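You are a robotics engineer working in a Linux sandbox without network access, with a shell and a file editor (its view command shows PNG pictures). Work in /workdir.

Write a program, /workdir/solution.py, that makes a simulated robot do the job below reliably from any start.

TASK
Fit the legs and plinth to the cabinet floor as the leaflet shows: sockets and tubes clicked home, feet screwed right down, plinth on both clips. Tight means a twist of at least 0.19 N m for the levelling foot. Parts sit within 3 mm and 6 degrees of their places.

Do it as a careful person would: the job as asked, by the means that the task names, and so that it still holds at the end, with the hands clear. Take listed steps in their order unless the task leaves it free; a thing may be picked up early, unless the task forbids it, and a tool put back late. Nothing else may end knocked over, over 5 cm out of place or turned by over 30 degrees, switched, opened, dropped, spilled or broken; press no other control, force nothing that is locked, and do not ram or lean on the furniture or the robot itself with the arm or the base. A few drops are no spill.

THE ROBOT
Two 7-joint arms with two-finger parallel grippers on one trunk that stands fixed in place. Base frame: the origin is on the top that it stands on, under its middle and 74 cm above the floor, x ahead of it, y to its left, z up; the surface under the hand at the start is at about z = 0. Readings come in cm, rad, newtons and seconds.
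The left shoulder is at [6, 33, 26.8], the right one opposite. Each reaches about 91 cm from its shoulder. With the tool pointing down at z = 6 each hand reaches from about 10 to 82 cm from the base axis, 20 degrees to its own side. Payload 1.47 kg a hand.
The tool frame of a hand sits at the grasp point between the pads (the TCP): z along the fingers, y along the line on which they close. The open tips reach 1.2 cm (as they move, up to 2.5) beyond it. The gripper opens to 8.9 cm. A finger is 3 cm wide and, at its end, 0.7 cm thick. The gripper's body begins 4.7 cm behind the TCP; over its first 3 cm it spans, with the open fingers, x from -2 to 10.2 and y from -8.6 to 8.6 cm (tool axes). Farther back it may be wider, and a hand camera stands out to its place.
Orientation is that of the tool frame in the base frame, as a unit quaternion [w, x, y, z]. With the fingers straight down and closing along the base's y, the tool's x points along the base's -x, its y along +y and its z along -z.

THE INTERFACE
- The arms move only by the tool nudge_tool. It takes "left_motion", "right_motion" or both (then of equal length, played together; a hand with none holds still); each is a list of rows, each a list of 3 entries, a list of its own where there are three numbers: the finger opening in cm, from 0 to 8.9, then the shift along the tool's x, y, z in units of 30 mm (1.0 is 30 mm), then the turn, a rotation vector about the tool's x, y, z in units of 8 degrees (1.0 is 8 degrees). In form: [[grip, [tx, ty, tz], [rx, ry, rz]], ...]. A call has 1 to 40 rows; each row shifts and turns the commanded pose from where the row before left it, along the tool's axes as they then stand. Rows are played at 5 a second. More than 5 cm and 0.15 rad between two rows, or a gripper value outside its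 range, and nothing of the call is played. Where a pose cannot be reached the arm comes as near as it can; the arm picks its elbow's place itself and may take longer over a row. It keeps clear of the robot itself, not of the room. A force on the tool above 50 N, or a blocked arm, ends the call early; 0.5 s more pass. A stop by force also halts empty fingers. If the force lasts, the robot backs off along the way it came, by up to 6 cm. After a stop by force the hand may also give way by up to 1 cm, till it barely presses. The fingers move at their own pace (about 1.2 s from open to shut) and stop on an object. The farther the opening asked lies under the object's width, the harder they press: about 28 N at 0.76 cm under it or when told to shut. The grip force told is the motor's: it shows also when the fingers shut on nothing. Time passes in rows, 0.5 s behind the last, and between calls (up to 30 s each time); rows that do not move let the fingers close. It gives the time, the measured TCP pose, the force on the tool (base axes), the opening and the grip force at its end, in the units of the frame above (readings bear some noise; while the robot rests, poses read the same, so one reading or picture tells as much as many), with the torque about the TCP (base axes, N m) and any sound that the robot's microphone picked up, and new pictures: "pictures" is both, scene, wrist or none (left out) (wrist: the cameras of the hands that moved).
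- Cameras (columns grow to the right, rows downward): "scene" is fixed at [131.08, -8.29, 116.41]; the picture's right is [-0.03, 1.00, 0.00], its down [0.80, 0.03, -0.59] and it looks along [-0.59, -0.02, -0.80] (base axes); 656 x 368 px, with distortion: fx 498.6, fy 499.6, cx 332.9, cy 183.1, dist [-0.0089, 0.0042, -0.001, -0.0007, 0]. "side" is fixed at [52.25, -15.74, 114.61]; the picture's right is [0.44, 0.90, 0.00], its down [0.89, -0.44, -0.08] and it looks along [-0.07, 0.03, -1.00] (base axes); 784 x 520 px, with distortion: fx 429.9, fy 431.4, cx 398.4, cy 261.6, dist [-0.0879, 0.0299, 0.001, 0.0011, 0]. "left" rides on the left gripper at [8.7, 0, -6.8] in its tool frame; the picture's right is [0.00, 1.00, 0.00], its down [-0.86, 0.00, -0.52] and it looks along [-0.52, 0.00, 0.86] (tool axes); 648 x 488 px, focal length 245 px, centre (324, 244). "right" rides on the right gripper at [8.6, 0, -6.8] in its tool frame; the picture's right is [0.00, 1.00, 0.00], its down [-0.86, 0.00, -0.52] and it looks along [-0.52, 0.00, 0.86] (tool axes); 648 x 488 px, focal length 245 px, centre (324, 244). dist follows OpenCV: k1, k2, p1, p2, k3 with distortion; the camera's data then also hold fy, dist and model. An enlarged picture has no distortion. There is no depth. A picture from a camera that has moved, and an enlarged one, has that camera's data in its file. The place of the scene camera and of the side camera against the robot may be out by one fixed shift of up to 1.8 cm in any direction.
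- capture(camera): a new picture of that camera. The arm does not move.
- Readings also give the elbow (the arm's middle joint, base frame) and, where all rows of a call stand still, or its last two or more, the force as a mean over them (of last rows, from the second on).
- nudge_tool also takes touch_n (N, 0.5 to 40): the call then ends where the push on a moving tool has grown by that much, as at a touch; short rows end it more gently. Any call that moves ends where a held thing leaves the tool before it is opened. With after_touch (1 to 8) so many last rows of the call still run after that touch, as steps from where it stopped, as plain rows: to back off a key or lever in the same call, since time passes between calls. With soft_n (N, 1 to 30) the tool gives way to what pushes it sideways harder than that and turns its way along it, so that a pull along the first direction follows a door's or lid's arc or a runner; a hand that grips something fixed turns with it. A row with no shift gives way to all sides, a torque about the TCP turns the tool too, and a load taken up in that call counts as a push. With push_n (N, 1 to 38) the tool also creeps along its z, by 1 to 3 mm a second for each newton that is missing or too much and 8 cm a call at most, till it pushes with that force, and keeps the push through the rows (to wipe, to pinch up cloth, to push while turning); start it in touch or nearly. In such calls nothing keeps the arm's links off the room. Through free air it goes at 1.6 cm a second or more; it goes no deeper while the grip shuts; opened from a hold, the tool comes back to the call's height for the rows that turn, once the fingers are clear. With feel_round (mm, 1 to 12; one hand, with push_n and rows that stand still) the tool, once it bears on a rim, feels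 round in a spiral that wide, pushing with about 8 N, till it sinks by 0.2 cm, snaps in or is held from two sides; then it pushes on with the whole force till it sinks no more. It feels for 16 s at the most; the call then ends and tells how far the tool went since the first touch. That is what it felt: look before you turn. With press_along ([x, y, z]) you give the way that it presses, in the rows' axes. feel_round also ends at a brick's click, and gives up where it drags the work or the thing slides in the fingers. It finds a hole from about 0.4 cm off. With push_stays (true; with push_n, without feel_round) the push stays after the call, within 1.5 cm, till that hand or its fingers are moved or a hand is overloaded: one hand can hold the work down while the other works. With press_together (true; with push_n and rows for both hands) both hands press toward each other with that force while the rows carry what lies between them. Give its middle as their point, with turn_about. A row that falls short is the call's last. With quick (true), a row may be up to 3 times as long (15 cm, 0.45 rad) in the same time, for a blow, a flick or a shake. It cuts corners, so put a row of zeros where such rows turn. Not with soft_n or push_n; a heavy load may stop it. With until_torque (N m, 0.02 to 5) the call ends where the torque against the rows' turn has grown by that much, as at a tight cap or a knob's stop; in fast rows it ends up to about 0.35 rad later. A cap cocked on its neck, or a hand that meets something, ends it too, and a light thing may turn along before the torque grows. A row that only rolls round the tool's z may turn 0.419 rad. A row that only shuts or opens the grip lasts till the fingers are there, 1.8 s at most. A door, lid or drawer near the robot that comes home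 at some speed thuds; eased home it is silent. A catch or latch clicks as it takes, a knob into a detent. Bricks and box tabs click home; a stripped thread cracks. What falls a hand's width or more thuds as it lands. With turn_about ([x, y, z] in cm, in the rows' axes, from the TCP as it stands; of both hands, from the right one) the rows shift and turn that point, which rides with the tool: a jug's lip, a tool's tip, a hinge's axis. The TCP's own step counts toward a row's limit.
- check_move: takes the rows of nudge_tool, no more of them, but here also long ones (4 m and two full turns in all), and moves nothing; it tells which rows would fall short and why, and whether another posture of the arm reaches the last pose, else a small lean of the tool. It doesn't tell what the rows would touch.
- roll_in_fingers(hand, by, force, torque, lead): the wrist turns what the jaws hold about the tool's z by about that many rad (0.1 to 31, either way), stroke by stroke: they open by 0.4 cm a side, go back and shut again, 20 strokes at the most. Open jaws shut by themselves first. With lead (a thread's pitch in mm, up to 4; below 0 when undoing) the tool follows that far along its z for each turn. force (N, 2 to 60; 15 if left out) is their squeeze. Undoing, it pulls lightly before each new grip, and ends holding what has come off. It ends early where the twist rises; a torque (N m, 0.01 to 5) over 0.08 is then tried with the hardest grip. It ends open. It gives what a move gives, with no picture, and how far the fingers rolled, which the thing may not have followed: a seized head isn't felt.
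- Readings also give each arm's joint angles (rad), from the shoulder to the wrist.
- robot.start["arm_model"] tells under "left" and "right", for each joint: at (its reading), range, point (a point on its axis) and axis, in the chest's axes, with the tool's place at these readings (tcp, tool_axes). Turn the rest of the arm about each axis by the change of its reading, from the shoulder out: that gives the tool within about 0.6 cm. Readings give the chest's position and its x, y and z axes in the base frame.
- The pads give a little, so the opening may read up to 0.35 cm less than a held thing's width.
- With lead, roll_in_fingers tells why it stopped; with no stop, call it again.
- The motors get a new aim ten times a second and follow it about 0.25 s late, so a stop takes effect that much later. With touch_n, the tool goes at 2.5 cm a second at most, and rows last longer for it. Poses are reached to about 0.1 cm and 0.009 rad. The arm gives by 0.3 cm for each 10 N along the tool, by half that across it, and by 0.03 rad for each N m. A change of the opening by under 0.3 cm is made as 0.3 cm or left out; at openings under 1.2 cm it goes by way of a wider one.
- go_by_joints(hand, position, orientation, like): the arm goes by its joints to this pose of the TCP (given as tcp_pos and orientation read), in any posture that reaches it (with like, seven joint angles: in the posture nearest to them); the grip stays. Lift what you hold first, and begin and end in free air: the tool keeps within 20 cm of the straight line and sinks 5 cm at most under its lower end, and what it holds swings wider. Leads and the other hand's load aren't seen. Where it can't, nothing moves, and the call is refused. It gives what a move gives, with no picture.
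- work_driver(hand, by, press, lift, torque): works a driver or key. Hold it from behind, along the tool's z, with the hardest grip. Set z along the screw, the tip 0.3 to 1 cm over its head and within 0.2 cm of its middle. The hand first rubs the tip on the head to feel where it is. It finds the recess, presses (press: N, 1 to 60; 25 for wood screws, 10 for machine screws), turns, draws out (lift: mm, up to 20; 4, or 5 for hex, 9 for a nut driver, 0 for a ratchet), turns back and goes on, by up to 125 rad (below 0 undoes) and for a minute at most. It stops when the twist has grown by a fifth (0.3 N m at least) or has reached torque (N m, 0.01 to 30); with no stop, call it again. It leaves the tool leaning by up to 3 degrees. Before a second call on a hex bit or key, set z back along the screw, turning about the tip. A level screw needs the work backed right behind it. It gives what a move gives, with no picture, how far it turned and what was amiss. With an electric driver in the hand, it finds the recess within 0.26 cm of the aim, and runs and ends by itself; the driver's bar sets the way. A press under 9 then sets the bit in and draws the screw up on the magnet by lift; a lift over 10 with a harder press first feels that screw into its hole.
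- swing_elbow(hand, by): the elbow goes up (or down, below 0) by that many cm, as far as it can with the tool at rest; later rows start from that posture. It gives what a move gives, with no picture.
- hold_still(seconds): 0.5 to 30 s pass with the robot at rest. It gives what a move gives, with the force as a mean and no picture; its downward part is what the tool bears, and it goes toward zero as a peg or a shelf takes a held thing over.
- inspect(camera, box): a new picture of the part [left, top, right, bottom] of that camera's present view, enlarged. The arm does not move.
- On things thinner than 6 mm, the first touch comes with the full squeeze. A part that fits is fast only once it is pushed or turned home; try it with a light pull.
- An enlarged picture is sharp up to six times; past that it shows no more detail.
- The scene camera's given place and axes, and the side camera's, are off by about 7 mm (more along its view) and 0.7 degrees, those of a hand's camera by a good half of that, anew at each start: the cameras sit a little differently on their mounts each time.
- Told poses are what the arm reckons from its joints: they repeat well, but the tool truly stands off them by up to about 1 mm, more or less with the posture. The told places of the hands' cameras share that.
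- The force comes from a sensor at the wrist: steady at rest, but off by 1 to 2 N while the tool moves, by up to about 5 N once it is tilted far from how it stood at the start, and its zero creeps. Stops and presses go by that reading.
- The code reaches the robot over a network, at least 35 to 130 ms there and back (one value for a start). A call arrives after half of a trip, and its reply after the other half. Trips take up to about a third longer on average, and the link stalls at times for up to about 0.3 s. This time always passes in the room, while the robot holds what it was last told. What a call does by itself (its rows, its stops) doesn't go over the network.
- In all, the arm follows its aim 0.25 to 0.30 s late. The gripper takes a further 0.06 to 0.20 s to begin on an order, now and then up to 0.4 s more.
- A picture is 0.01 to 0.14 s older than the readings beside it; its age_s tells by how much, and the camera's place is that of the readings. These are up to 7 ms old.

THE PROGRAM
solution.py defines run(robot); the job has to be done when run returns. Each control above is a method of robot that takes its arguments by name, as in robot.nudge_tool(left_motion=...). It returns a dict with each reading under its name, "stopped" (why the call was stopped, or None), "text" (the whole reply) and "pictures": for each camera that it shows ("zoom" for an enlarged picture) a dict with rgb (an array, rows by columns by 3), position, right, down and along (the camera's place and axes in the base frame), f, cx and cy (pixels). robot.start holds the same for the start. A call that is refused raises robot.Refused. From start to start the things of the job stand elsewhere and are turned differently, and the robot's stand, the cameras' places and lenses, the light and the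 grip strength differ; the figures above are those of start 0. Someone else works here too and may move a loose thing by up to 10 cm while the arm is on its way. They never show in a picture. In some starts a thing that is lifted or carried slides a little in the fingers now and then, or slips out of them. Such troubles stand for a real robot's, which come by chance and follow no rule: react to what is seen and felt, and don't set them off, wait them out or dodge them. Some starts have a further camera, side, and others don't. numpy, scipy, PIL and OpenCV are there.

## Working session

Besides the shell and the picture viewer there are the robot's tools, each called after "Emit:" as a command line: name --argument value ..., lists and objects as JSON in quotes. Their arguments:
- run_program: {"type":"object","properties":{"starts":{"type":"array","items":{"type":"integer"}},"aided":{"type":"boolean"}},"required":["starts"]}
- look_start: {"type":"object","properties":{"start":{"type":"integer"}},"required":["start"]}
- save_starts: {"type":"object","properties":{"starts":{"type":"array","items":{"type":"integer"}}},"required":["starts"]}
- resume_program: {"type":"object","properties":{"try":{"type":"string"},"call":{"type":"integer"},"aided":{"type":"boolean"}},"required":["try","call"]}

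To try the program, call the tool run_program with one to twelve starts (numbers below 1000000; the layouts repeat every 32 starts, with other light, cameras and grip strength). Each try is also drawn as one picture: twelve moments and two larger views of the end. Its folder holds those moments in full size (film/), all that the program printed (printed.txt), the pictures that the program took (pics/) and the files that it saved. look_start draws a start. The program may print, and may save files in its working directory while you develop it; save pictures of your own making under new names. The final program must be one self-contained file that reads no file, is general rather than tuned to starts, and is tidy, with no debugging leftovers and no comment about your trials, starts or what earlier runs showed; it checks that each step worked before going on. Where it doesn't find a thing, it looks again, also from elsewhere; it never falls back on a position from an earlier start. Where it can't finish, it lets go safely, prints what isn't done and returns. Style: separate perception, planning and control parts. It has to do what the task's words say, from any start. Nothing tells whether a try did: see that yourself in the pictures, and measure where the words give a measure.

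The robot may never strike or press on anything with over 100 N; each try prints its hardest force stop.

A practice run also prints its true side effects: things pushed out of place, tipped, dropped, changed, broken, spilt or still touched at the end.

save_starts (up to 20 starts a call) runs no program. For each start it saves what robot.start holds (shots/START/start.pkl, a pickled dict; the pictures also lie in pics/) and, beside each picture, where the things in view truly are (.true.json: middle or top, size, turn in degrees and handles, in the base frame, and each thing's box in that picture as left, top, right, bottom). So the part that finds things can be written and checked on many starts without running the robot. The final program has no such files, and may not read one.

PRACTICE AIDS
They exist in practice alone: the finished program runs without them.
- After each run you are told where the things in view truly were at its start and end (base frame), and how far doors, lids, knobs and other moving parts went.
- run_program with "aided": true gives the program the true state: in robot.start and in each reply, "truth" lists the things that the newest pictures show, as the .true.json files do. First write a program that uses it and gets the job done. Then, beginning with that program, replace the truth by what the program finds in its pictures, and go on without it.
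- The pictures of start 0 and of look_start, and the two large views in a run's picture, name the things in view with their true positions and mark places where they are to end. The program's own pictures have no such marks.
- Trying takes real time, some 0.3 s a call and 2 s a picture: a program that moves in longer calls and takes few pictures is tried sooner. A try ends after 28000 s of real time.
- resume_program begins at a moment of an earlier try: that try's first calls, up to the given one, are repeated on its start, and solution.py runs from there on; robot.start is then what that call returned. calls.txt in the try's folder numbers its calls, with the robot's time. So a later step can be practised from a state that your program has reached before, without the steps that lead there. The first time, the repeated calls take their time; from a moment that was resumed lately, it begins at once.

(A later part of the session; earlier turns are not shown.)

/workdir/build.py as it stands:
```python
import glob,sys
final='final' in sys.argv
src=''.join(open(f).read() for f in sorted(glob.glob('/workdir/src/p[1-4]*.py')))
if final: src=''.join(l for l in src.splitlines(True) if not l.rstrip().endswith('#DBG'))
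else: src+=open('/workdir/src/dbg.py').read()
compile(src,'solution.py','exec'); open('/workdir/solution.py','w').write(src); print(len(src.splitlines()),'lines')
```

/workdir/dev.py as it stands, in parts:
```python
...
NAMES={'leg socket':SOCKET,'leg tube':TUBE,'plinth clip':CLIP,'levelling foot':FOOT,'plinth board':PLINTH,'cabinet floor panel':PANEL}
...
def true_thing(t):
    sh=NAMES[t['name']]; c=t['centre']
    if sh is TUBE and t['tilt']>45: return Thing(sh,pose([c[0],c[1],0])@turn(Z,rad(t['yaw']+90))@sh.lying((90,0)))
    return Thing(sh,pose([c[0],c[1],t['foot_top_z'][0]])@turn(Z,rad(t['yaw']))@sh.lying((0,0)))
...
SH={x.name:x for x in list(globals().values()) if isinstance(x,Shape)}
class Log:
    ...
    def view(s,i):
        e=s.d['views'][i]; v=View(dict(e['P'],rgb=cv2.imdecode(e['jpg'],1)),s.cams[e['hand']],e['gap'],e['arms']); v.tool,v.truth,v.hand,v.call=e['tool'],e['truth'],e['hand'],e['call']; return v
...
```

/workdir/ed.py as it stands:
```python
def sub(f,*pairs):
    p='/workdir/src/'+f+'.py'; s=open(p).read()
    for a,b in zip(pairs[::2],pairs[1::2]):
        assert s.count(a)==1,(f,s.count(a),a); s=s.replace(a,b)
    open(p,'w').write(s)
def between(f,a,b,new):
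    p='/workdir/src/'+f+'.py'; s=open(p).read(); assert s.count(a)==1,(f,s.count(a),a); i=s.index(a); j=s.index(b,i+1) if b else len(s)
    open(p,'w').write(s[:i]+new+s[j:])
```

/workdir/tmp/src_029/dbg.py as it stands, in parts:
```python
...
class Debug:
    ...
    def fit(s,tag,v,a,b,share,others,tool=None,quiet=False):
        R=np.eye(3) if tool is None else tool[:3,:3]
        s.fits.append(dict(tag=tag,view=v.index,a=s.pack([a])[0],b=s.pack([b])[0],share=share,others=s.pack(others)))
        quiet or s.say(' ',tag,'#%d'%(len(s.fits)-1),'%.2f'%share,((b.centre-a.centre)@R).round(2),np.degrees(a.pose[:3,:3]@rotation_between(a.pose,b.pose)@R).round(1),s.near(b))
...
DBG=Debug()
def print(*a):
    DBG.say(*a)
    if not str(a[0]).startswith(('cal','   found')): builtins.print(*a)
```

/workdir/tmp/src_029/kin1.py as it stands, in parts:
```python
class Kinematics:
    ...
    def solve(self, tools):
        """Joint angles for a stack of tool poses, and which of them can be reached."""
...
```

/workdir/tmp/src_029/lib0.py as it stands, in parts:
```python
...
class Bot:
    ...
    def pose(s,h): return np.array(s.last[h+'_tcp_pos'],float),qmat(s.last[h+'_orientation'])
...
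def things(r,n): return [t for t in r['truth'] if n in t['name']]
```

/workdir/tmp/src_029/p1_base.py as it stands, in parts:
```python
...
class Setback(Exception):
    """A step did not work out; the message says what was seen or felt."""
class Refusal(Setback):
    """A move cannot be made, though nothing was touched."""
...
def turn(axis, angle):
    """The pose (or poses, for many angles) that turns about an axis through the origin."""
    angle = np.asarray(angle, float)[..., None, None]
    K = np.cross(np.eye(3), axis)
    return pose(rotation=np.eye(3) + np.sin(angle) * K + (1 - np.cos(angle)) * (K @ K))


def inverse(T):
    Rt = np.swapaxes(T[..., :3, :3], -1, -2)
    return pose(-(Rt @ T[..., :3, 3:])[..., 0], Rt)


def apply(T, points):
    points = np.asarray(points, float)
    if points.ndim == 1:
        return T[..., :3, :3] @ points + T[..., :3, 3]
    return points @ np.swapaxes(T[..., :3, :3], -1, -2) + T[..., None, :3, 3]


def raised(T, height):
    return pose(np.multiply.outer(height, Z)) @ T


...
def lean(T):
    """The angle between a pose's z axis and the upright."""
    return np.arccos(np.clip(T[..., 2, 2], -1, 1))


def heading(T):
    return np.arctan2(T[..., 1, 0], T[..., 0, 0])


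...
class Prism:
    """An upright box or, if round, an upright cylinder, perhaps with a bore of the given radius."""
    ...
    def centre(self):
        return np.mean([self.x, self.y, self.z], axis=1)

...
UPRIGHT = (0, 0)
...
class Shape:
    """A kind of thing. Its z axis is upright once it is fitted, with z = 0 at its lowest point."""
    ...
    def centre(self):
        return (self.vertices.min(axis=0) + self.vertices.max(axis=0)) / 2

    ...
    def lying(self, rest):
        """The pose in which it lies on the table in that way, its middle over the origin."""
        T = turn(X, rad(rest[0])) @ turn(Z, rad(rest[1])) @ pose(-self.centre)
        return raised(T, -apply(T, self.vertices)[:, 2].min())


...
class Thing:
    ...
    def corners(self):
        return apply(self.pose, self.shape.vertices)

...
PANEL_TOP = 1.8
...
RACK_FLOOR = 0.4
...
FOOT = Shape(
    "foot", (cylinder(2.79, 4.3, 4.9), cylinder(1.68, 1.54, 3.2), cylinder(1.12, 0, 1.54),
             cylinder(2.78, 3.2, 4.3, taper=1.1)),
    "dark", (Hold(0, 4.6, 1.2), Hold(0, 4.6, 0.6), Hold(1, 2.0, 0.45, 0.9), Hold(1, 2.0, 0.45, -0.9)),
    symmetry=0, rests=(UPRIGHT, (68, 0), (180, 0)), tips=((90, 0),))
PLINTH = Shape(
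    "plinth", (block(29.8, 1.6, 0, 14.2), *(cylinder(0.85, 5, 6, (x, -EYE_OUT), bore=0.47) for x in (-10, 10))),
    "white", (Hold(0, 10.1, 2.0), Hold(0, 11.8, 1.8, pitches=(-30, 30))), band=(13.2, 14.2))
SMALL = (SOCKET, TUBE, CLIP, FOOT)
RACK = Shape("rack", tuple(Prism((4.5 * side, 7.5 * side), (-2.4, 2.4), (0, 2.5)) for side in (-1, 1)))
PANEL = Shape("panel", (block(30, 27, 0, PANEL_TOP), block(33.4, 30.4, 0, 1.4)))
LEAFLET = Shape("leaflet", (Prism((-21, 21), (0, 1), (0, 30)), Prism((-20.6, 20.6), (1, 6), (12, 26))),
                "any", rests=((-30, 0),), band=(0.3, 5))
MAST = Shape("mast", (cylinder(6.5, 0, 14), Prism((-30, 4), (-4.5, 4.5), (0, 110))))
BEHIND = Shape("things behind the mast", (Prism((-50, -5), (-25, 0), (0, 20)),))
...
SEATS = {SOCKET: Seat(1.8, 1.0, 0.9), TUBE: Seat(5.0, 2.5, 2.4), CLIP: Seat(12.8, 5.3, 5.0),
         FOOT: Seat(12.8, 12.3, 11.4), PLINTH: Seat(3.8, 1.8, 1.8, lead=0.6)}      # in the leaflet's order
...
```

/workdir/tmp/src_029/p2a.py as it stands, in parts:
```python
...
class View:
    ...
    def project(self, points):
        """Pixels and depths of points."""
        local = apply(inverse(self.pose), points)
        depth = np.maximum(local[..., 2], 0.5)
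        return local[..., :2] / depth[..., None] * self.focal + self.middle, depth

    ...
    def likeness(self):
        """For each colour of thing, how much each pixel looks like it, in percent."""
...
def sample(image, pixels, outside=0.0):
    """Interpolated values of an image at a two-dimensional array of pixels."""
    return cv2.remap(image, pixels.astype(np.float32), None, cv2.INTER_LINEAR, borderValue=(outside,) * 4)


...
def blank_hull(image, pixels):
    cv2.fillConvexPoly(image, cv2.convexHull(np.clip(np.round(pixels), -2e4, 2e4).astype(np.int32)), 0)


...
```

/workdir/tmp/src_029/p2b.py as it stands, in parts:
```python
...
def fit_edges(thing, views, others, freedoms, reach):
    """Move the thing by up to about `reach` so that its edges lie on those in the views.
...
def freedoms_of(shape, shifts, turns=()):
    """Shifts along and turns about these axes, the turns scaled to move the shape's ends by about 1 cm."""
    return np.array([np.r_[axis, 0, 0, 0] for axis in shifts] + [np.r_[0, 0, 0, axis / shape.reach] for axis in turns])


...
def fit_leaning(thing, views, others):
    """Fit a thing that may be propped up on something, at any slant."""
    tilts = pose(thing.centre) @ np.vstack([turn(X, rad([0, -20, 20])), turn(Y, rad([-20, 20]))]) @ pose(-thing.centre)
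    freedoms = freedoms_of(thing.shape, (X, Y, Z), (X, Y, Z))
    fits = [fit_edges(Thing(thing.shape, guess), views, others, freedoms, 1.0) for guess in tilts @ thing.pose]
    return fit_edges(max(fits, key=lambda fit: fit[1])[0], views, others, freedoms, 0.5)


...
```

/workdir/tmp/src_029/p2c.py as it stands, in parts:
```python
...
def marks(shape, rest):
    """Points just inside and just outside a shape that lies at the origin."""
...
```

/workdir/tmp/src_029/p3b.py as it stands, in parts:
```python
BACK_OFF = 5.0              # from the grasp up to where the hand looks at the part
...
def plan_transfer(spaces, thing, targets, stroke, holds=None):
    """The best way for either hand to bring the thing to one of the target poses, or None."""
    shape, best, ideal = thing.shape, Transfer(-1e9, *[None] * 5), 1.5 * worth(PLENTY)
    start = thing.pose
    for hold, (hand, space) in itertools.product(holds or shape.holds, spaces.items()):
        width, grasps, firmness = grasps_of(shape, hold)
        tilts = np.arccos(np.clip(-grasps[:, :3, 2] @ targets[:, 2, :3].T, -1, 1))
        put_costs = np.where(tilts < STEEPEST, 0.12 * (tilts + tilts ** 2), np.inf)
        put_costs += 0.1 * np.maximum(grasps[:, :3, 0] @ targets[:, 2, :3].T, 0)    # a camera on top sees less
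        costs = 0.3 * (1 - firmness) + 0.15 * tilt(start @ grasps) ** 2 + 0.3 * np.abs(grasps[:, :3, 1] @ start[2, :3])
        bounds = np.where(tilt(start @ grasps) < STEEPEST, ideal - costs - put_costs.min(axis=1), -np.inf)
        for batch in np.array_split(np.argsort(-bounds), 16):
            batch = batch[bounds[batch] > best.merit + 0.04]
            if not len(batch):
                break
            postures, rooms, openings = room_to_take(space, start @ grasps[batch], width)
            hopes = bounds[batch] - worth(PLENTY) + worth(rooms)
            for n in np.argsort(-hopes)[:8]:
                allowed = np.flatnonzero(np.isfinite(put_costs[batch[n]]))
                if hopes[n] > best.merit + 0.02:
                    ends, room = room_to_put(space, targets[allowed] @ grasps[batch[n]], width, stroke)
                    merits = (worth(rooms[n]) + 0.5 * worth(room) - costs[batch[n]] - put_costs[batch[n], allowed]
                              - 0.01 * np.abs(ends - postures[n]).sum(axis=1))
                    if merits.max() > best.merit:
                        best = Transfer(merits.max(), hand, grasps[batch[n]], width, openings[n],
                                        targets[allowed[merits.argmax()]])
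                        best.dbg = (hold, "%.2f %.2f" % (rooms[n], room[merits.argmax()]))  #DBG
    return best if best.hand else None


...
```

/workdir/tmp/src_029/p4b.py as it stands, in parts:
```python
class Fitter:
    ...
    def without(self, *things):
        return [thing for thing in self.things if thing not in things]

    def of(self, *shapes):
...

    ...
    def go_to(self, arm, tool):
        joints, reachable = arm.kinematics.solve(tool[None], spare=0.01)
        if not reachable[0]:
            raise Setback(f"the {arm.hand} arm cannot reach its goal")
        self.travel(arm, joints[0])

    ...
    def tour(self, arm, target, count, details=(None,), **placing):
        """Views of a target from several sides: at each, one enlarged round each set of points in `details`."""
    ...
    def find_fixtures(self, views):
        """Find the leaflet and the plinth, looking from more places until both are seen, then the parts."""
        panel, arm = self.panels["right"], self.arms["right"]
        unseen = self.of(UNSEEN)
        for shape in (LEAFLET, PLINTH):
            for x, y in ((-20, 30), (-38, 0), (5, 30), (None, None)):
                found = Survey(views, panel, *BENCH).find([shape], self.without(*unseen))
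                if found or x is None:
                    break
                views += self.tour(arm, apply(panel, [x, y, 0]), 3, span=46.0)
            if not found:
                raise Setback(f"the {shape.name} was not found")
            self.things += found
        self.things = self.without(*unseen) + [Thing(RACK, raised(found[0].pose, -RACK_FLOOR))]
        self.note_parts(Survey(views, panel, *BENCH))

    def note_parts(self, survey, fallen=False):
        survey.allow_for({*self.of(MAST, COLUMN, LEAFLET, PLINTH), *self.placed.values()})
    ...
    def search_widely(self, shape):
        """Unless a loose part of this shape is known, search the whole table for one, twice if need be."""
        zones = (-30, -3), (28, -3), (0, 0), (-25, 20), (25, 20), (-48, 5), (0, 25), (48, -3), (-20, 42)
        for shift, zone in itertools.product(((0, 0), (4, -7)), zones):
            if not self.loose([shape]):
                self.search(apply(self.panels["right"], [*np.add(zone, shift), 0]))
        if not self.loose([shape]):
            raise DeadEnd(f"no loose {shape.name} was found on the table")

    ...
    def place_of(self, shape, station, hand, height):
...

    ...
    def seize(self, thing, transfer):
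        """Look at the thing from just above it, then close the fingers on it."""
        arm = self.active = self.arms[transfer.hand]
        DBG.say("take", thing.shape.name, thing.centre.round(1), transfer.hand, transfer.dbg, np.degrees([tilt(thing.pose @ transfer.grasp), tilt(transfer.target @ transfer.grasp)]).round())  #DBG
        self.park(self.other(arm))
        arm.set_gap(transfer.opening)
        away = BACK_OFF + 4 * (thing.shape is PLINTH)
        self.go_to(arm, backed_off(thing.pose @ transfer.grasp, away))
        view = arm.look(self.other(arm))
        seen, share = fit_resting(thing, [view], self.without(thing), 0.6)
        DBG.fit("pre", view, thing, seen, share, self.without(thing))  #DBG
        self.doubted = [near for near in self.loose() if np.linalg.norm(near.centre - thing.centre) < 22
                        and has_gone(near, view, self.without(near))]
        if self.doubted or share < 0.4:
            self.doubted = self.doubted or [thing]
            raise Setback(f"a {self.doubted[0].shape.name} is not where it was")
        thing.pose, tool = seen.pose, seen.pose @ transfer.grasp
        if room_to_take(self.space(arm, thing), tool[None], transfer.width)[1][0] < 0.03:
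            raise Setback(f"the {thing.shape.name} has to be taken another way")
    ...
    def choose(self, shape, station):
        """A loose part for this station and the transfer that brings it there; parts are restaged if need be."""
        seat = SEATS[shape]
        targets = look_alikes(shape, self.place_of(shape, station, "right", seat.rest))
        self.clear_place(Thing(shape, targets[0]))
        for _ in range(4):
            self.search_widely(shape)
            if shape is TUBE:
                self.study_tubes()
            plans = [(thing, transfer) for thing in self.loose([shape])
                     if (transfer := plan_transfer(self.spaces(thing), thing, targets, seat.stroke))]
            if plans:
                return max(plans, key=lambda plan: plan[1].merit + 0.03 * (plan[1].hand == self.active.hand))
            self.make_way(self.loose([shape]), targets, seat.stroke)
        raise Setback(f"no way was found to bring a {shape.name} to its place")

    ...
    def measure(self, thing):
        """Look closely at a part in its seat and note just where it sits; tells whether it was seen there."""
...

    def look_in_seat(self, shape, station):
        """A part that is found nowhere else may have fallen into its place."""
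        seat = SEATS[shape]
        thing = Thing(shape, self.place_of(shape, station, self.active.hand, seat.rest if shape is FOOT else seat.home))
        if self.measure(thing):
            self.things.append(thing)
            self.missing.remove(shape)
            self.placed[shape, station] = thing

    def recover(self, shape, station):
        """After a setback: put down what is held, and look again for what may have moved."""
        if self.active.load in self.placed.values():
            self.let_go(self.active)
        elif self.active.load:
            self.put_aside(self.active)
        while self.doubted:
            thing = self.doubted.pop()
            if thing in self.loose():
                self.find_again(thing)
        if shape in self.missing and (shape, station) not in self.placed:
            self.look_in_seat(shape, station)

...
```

```bash
cd /workdir && cat >> src/p2c.py <<'E'


def find_perched(shape, views, panel, known):
    """A part that has come to rest on the work, at any slant and height; or None."""
    def evidence_in(view, colour):
        evidence = view.open_sight * (np.float32(0.03) * view.likeness[colour] - 2)
        for thing in others:
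            for piece in thing.shape.pieces * (thing.shape in SMALL):
                blank_hull(evidence, view.project(apply(thing.pose, piece.vertices))[0])
        return evidence

    def support(points):
        return sum(sample(evidence, view.project(points)[0]) for evidence, view in zip(maps, views))

    others, rng = [thing for thing in known if thing.shape is not PANEL], np.random.default_rng(0)
    maps = [evidence_in(view, shape.colours.split()[-1]) for view in views]
    spots = apply(panel, rng.uniform((-18, -17, PANEL_TOP + 1), (18, 16, 18), (400, 400, 3)))
    spots = spots.reshape(-1, 3)[np.argsort(-support(spots).ravel())[:200].repeat(25)]
    poses = pose(spots, Rotation.random(len(spots), rng).as_matrix())
    body = apply(inverse(shape.lying(UPRIGHT)), marks(shape, UPRIGHT)[0]) - shape.centre
    for spread in (0.7, 0.5, 0.35, 0.25, 0.15, 0.1, 0):
        poses = poses[np.argsort(-support(apply(poses, body)).sum(axis=1))[:50].repeat(50)]
        shifts, turns = rng.normal(0, spread, (2, len(poses), 3))
        poses = poses @ pose(shifts, Rotation.from_rotvec(turns / shape.reach).as_matrix())
    thing, share = fit_leaning(Thing(shape, poses[0] @ pose(-shape.centre)), views, others)
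    backing = support(apply(thing.pose, body + shape.centre)[None]).mean() / len(views)
    print("   found perched", thing.centre.round(1), round(np.degrees(lean(thing.pose))), "%.2f %.2f" % (share, backing))  #DBG
    return thing if share > 0.5 and backing > 0.25 else None
E
cat > tmp/s6.py <<'E'
exec(open('/workdir/dev.py').read())
from multiprocessing import Pool
cv2.setNumThreads(1)
def one(a):
    d,k=a; L=Log(d); n=L.d['notes'][k]; T={}; P=L.d['end']['panels']['right']
    if np.linalg.norm((n['middle']-P[:3,3])[:2])>22: return ''
    for i in n['views']:
        for x in L.d['views'][i]['truth'] or []:
            if x['name'] in NAMES and NAMES[x['name']] in SMALL: T[tuple(np.round(x['centre'],1))]=x
    K=[Thing(SH[a],b) for a,b in n['things']]
    W=[(c,x) for c,x in T.items() if not any(t.shape is NAMES[x['name']] and np.linalg.norm(t.centre-c)<1 for t in K)]
    on=[(c,x) for c,x in W if np.abs(apply(inverse(P),c))[:2].max()<16]
    if len(on)>1 or (not on and k%4): return ''
    for c,x in W:
        if (c,x) not in on: K.append(true_thing(x))
    sh=NAMES[on[0][1]['name']] if on else SH[n['missing'][0]]
    t=time.time(); o=io.StringIO()
    with contextlib.redirect_stdout(o): F=find_perched(sh,[L.view(i) for i in n['views']],P,K)
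    return '%s:%d %.0fs %s %s %s | %s'%(d,k,time.time()-t,sh.name,o.getvalue()[17:].strip(),F is not None,[(np.round(c,1).tolist(),x['tilt']) for c,x in on])
jobs=[]
for d in sorted(glob.glob('/workdir/runs/%s/dbg.pkl'%sys.argv[1])):
    d=d.split('/')[-2]; N=Log(d).d['notes']; jobs+=[(d,k) for k,n in enumerate(N[:int(sys.argv[2])]) if n['views']]
with Pool(2) as p: print('\n'.join(filter(None,p.map(one,jobs,1))),len(jobs))
E
time python3 tmp/s6.py '02[679]_*' 8
```

```text
027_start11:0 1s tube [28.6  4.6 18.5] 74 0.81 0.05 False | []
027_start11:4 2s clip [39.2  8.2  3.7] 101 0.34 0.61 False | [([39.2, 8.7, 4.1], 15)]
027_start13:0 3s socket [ 53.3 -16.3   9.9] 117 0.42 -0.01 False | []
027_start14:0 1s socket [ 39.  -33.8  18.6] 47 0.28 -0.04 False | []
027_start14:3 2s foot [ 36.  -11.5   3.7] 68 0.79 0.96 True | [([36.0, -11.5, 3.8], 68)]
027_start15:2 1s tube [60.8 -4.7  7.9] 179 0.71 0.45 True | [([60.9, -4.7, 7.7], 0)]
027_start16:0 2s socket [ 41.7 -11.2   3.3] 74 0.37 0.99 False | [([41.5, -11.4, 3.9], 0)]
027_start16:3 2s tube [37.3  1.1  3.4] 91 0.73 0.95 True | [([37.4, 1.1, 3.4], 90)]
027_start16:4 2s clip [31.9  1.1  2. ] 111 0.45 0.66 False | [([32.6, 1.5, 3.7], 0)]
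027_start6:0 2s socket [ 27.8 -14.4  20.5] 11 0.49 0.18 False | []
027_start7:0 2s tube [54.3 -5.7  7.1] 180 0.75 0.56 True | [([54.3, -5.7, 7.0], 0)]
029_start32:2 1s tube [ 58.7 -12.2   5.1] 59 0.80 0.83 True | [([58.7, -12.2, 5.1], 59)]
029_start32:4 2s clip [39.9  1.   4.8] 94 0.47 -0.01 False | []
029_start32:5 2s clip [ 37.3 -21.2   1.3] 75 0.38 0.81 False | [([37.2, -20.9, 2.8], 156)]
029_start32:7 2s clip [39.9 -8.5  1.7] 179 0.73 0.81 True | [([39.9, -8.6, 3.7], 0)]
029_start35:1 1s tube [48.2 -6.1  7.2] 179 0.72 0.75 True | [([48.1, -6.2, 7.0], 0)]
029_start36:0 1s tube [36.8 -9.1  3.3] 89 0.84 0.95 True | [([36.8, -9.1, 3.4], 90)]
029_start40:0 1s tube [43.6 -3.8  7.1] 180 0.77 0.74 True | [([43.7, -3.8, 7.0], 0)]
029_start40:1 1s tube [54.8 -1.6  7.1] 180 0.75 0.74 True | [([54.8, -1.7, 7.0], 0)]
029_start40:2 1s tube [49.8 -3.2  7.2] 180 0.77 0.77 True | [([49.9, -3.3, 7.0], 0)]
029_start41:4 2s foot [41.3 -6.8  3.7] 68 0.62 0.85 True | [([41.3, -6.8, 3.8], 68)]
029_start44:0 1s tube [ 35.8 -11.2   4.9] 72 0.72 0.96 True | [([35.9, -11.2, 4.9], 72)]
029_start44:1 1s tube [57.6 -6.7  1.6] 128 0.37 0.85 False | [([57.8, -7.0, 2.8], 90)]
029_start47:0 1s tube [46.  -4.6  7.1] 180 0.77 0.75 True | [([46.0, -4.6, 7.0], 0)] 93
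real	0m22.036s
user	0m41.107s
sys	0m1.059s
```

```bash
cd /workdir && python3 - <<'E'
from ed import *
between('p2c','    spots = spots.reshape(-1, 3)[np.argsort','',
'''    spots = spots.reshape(-1, 3)[np.argsort(-support(spots).ravel())[:200]]
    poses = pose(spots, Rotation.random(24, rng).as_matrix()[:, None])      # each row is improved by itself
    body = apply(inverse(shape.lying(UPRIGHT)), marks(shape, UPRIGHT)[0])
    for spread in (1, 0.7, 0.5, 0.3, 0.15, 0):
        merits = support(apply(poses.reshape(-1, 4, 4), body - shape.centre)).sum(axis=1).reshape(poses.shape[:2])
        shifts, turns = rng.normal(0, spread, (2, 120, 3))
        trials = pose(0.5 * shifts, Rotation.from_rotvec(turns / shape.reach).as_matrix())
        poses = poses[np.arange(len(poses)), merits.argmax(axis=1), None] @ trials
    guesses = [Thing(shape, T @ pose(-shape.centre)) for T in poses[np.argsort(-merits.max(axis=1))[:16], 0]]
    fits = [fit_edges(guess, views, others, freedoms_of(shape, (X, Y, Z), (X, Y, Z)), 1.0) for guess in guesses]
    thing, share = fit_leaning(max(fits, key=lambda fit: fit[1] + backing(fit[0]))[0], views, others)
    print("   found perched", thing.centre.round(1), round(np.degrees(lean(thing.pose))), "%.2f %.2f" % (share, backing(thing)))  #DBG
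    return thing if share > 0.5 and backing(thing) > 0.25 else None
''')
sub('p2c','''    others, rng = [thing for thing in known if thing.shape is not PANEL]''','''    def backing(thing):
        return support(apply(thing.pose, body)[None]).mean() / len(views) * (thing.centre[2] > PANEL_TOP + 0.7)

    others, rng = [thing for thing in known if thing.shape is not PANEL]''')
s=open('tmp/s6.py').read().replace("if len(on)>1 or (not on and k%4): return ''","on=sorted(on,key=lambda z:-z[1]['tilt'])[:1]\n    if not on and k%4: return ''"); open('tmp/s6.py','w').write(s)
E
time python3 tmp/s6.py '02[679]_*' 8
```

```text
027_start11:0 1s tube [30.   2.  19.7] 82 0.59 -0.01 False | []
027_start11:4 6s clip [39.4  9.3  4.2] 84 0.34 0.30 False | [([39.2, 8.7, 4.1], 15)]
027_start13:0 7s socket [ 58.6 -18.9   5.8] 30 0.46 0.00 False | []
027_start14:0 3s socket [ 26.4 -21.5  18.7] 111 0.50 -0.01 False | []
027_start14:3 6s foot [ 36.  -11.5   3.8] 68 0.80 0.95 True | [([36.0, -11.5, 3.8], 68)]
027_start15:2 4s tube [60.8 -4.7  7.9] 180 0.70 0.44 True | [([60.9, -4.7, 7.7], 0)]
027_start16:0 7s socket [ 41.5 -11.5   3.8] 1 0.69 1.00 True | [([41.5, -11.4, 3.9], 0)]
027_start16:3 4s tube [37.3  1.   3.4] 90 0.77 0.98 True | [([37.4, 1.1, 3.4], 90)]
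027_start16:4 5s clip [32.5  1.5  3.5] 1 0.69 0.87 True | [([32.6, 1.5, 3.7], 0)]
027_start6:0 4s socket [ 27.2 -15.2  18. ] 90 0.65 0.16 False | []
027_start7:0 4s tube [54.3 -5.7  7. ] 0 0.79 0.51 True | [([54.3, -5.7, 7.0], 0)]
029_start32:2 4s tube [ 58.6 -12.2   5.1] 121 0.77 0.77 True | [([58.7, -12.2, 5.1], 59)]
029_start32:4 4s clip [39.2  3.9  1.8] 96 0.38 0.00 False | []
029_start32:5 5s clip [ 36.3 -19.8   2.9] 104 0.39 0.79 False | [([37.2, -20.9, 2.8], 156)]
029_start32:7 4s clip [40.1 -8.3  3. ] 33 0.48 0.79 False | [([39.9, -8.6, 3.7], 0)]
029_start35:1 4s tube [48.3 -6.2  7.1] 1 0.75 0.73 True | [([48.1, -6.2, 7.0], 0)]
029_start36:0 4s tube [36.8 -9.1  3.3] 89 0.83 0.94 True | [([36.8, -9.1, 3.4], 90)]
029_start40:0 4s tube [43.6 -3.8  7.1] 180 0.77 0.74 True | [([43.7, -3.8, 7.0], 0)]
029_start40:1 4s tube [54.8 -1.6  7.1] 180 0.75 0.74 True | [([54.8, -1.7, 7.0], 0)]
029_start40:2 4s tube [49.8 -3.2  7. ] 0 0.78 0.74 True | [([49.9, -3.3, 7.0], 0)]
029_start40:3 4s tube [58.5 -5.7  8.9] 145 0.75 0.60 True | [([58.6, -5.7, 8.8], 35)]
029_start40:6 4s tube [58.5 -5.6  8.9] 145 0.70 0.54 True | [([58.6, -5.7, 8.8], 35)]
029_start41:4 6s foot [41.3 -6.8  3.6] 67 0.62 0.87 True | [([41.3, -6.8, 3.8], 68)]
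029_start44:0 4s tube [ 35.8 -11.2   4.8] 72 0.72 0.96 True | [([35.9, -11.2, 4.9], 72)]
029_start44:1 4s tube [57.8 -7.   2.8] 89 0.78 0.79 True | [([57.8, -7.0, 2.8], 90)]
029_start47:0 4s tube [46.  -4.6  7.1] 180 0.78 0.73 True | [([46.0, -4.6, 7.0], 0)] 93
real	0m59.142s
user	1m54.978s
sys	0m0.907s
```

```bash
cd /workdir && python3 - <<'E'
from ed import *
sub('p1_base','''MAST = Shape("mast"''','''EASEL = Shape("top and back of the leaflet", (Prism((-23, 23), (12, 45), (0, 28.5)),))
MAST = Shape("mast"''')
sub('p4b',
'''            raise Setback(f"the {arm.hand} arm cannot reach its goal")''','''            raise Refusal(f"the {arm.hand} arm cannot reach its goal")''',
'''        self.things = self.without(*unseen) + [Thing(RACK, raised(found[0].pose, -RACK_FLOOR))]
''','''        self.things = self.without(*unseen)
        for stand, thing in zip((EASEL, RACK), self.of(LEAFLET, PLINTH)):
            self.things.append(Thing(stand, pose(thing.pose[:3, 3] * (1, 1, 0)) @ turn(Z, heading(thing.pose))))
''',
''', (48, -3), (-20, 42)''',''', (48, -3)''',
'''        away = BACK_OFF + 4 * (thing.shape is PLINTH)
''','''        away = BACK_OFF
        if thing.shape is PLINTH:       # it is seen best from as high as the arm reaches
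            heights = away + np.arange(1, 5)
            away += arm.kinematics.solve(raised(thing.pose @ transfer.grasp, heights), spare=0.04)[1].sum()
''',
'''                return max(plans, key=lambda plan: plan[1].merit + 0.03 * (plan[1].hand == self.active.hand))
''','''                return max(plans, key=lambda plan: merit(*plan))
''',
'''        """A loose part for this station and the transfer that brings it there; parts are restaged if need be."""
''','''        """A loose part for this station and the transfer that brings it there; parts are restaged if need be."""
        def merit(part, transfer):
            lies_on_something = part.corners[:, 2].min() > 0.8
            return transfer.merit + 0.03 * (transfer.hand == self.active.hand) + lies_on_something

''')
between('p4b','    def look_in_seat','    def recover',
'''    def search_the_work(self, shape, station):
        """A part that is found nowhere else may have fallen into its place, or onto what has been fitted."""
        seat, panel = SEATS[shape], self.panels["right"]
        thing = Thing(shape, self.place_of(shape, station, self.active.hand, seat.rest if shape is FOOT else seat.home))
        if self.measure(thing):
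            self.placed[shape, station] = thing
        else:
            views = self.tour(self.arms["right"], apply(panel, 6 * Z), 5, span=34.0)
            thing = views and find_perched(shape, views, panel, self.things)
        if thing:
            self.things.append(thing)
            self.missing.remove(shape)

''')
sub('p4b','self.look_in_seat(shape, station)','self.search_the_work(shape, station)')
E
python3 build.py && cat tmp/sim.py; cat tmp/drop.txt
```

```text
2178 lines
exec(open('/workdir/dev.py').read())
exec(open('src/dbg.py').read()); P=builtins.print; DBG.say=lambda *a:None
class Dry(Fitter):
    def take(s,t,p):
        s.out.append('%s%s(%d/%d p%d r%s)'%(t.shape.name[0],p.hand[0].upper(),np.degrees(tilt(t.pose@p.grasp))+.5,np.degrees(tilt(p.target@p.grasp))+.5,p.dbg[0].piece,p.dbg[1].replace(' ','/').replace('0.','.'))); s.cur=t,p; s.active=s.arms[p.hand]; return s.active
    def set_down(s,arm,targets): s.cur[0].pose=s.cur[1].target; s.out.append('STAGE%s%d'%(apply(inverse(s.panels['right']),s.cur[0].centre)[:2].round().astype(int).tolist(),np.degrees(lean(s.cur[0].pose))+.5)); s.fall(s.cur[0])
    def fall(s,t):
        if t.shape is CLIP and .1<lean(t.pose)<1: t.pose=pose([*t.centre[:2],apply(t.pose,CLIP.vertices)[:,2].min()])@turn(Z,heading(t.pose))@CLIP.lying(UPRIGHT)
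    def shove(s,t):
        for h,sp in s.spaces(t).items():
            if k:=plan_shove(sp,s.panels[h],t):
                t.pose=pose((k[1]-k[0])[:3,3]*6/7)@t.pose; s.out.append('SHOVE%s%s'%(h[0].upper(),(k[1]-k[0])[:2,3].round().astype(int).tolist())); return True
    def study_tubes(s): pass
    def search(s,*a,**k): pass
    def find_again(s,*a,**k): pass
    def step(s,step):
        try:
            t,p=s.choose(*step); s.take(t,p)
        except Setback as e:
            t=s.loose([step[0]])[0]; s.out.append('FAIL %s %s'%(t.shape.name,t.centre.round(1)))
        s.put(step,t)
    def put(s,step,t): t.pose=s.place_of(*step,'right',SEATS[step[0]].home); s.placed[step]=t; s.to_do.remove(step)
def world(s):
    class R: start=st.start(s)
    F=Dry(R); F.out=[]
    T=[t for t in truths(st.truth(s)) if t.shape is not PANEL]; b=[t for t in T if t.shape is PLINTH][0]
    Pn=pose([b.centre[0]-28.85,b.centre[1]+29.1,0])@turn(Z,rad(135)); b.pose=Pn@pose([-40,.18,.4])@turn(Z,-np.pi/2)
    F.things=F.without(*F.of(UNSEEN))+T+[Thing(PANEL,Pn),Thing(RACK,raised(b.pose,-.4)),Thing(BEYOND,Pn),Thing(LEAFLET,Pn@pose([apply(inverse(Pn),[6,-33,0])[0]-30.5,38,0])@LEAFLET.lying((-30,0)))]
    F.panels={h:Pn for h in HANDS}; return F
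if __name__=='__main__':
  kinds=sys.argv[1].split(',')
  for s in map(int,sys.argv[2:]):
    F=world(s); t0=time.time()
    while F.to_do:
        step=F.next_step()
        if not F.loose([step[0]]): t=Thing(step[0],pose()); F.things.append(t); F.put(step,t)
        elif step[0].name in kinds: F.step(step)
        else: F.put(step,F.loose([step[0]])[0])
    P(s,*F.out,'%.0fs'%(time.time()-t0),flush=True)
0
```

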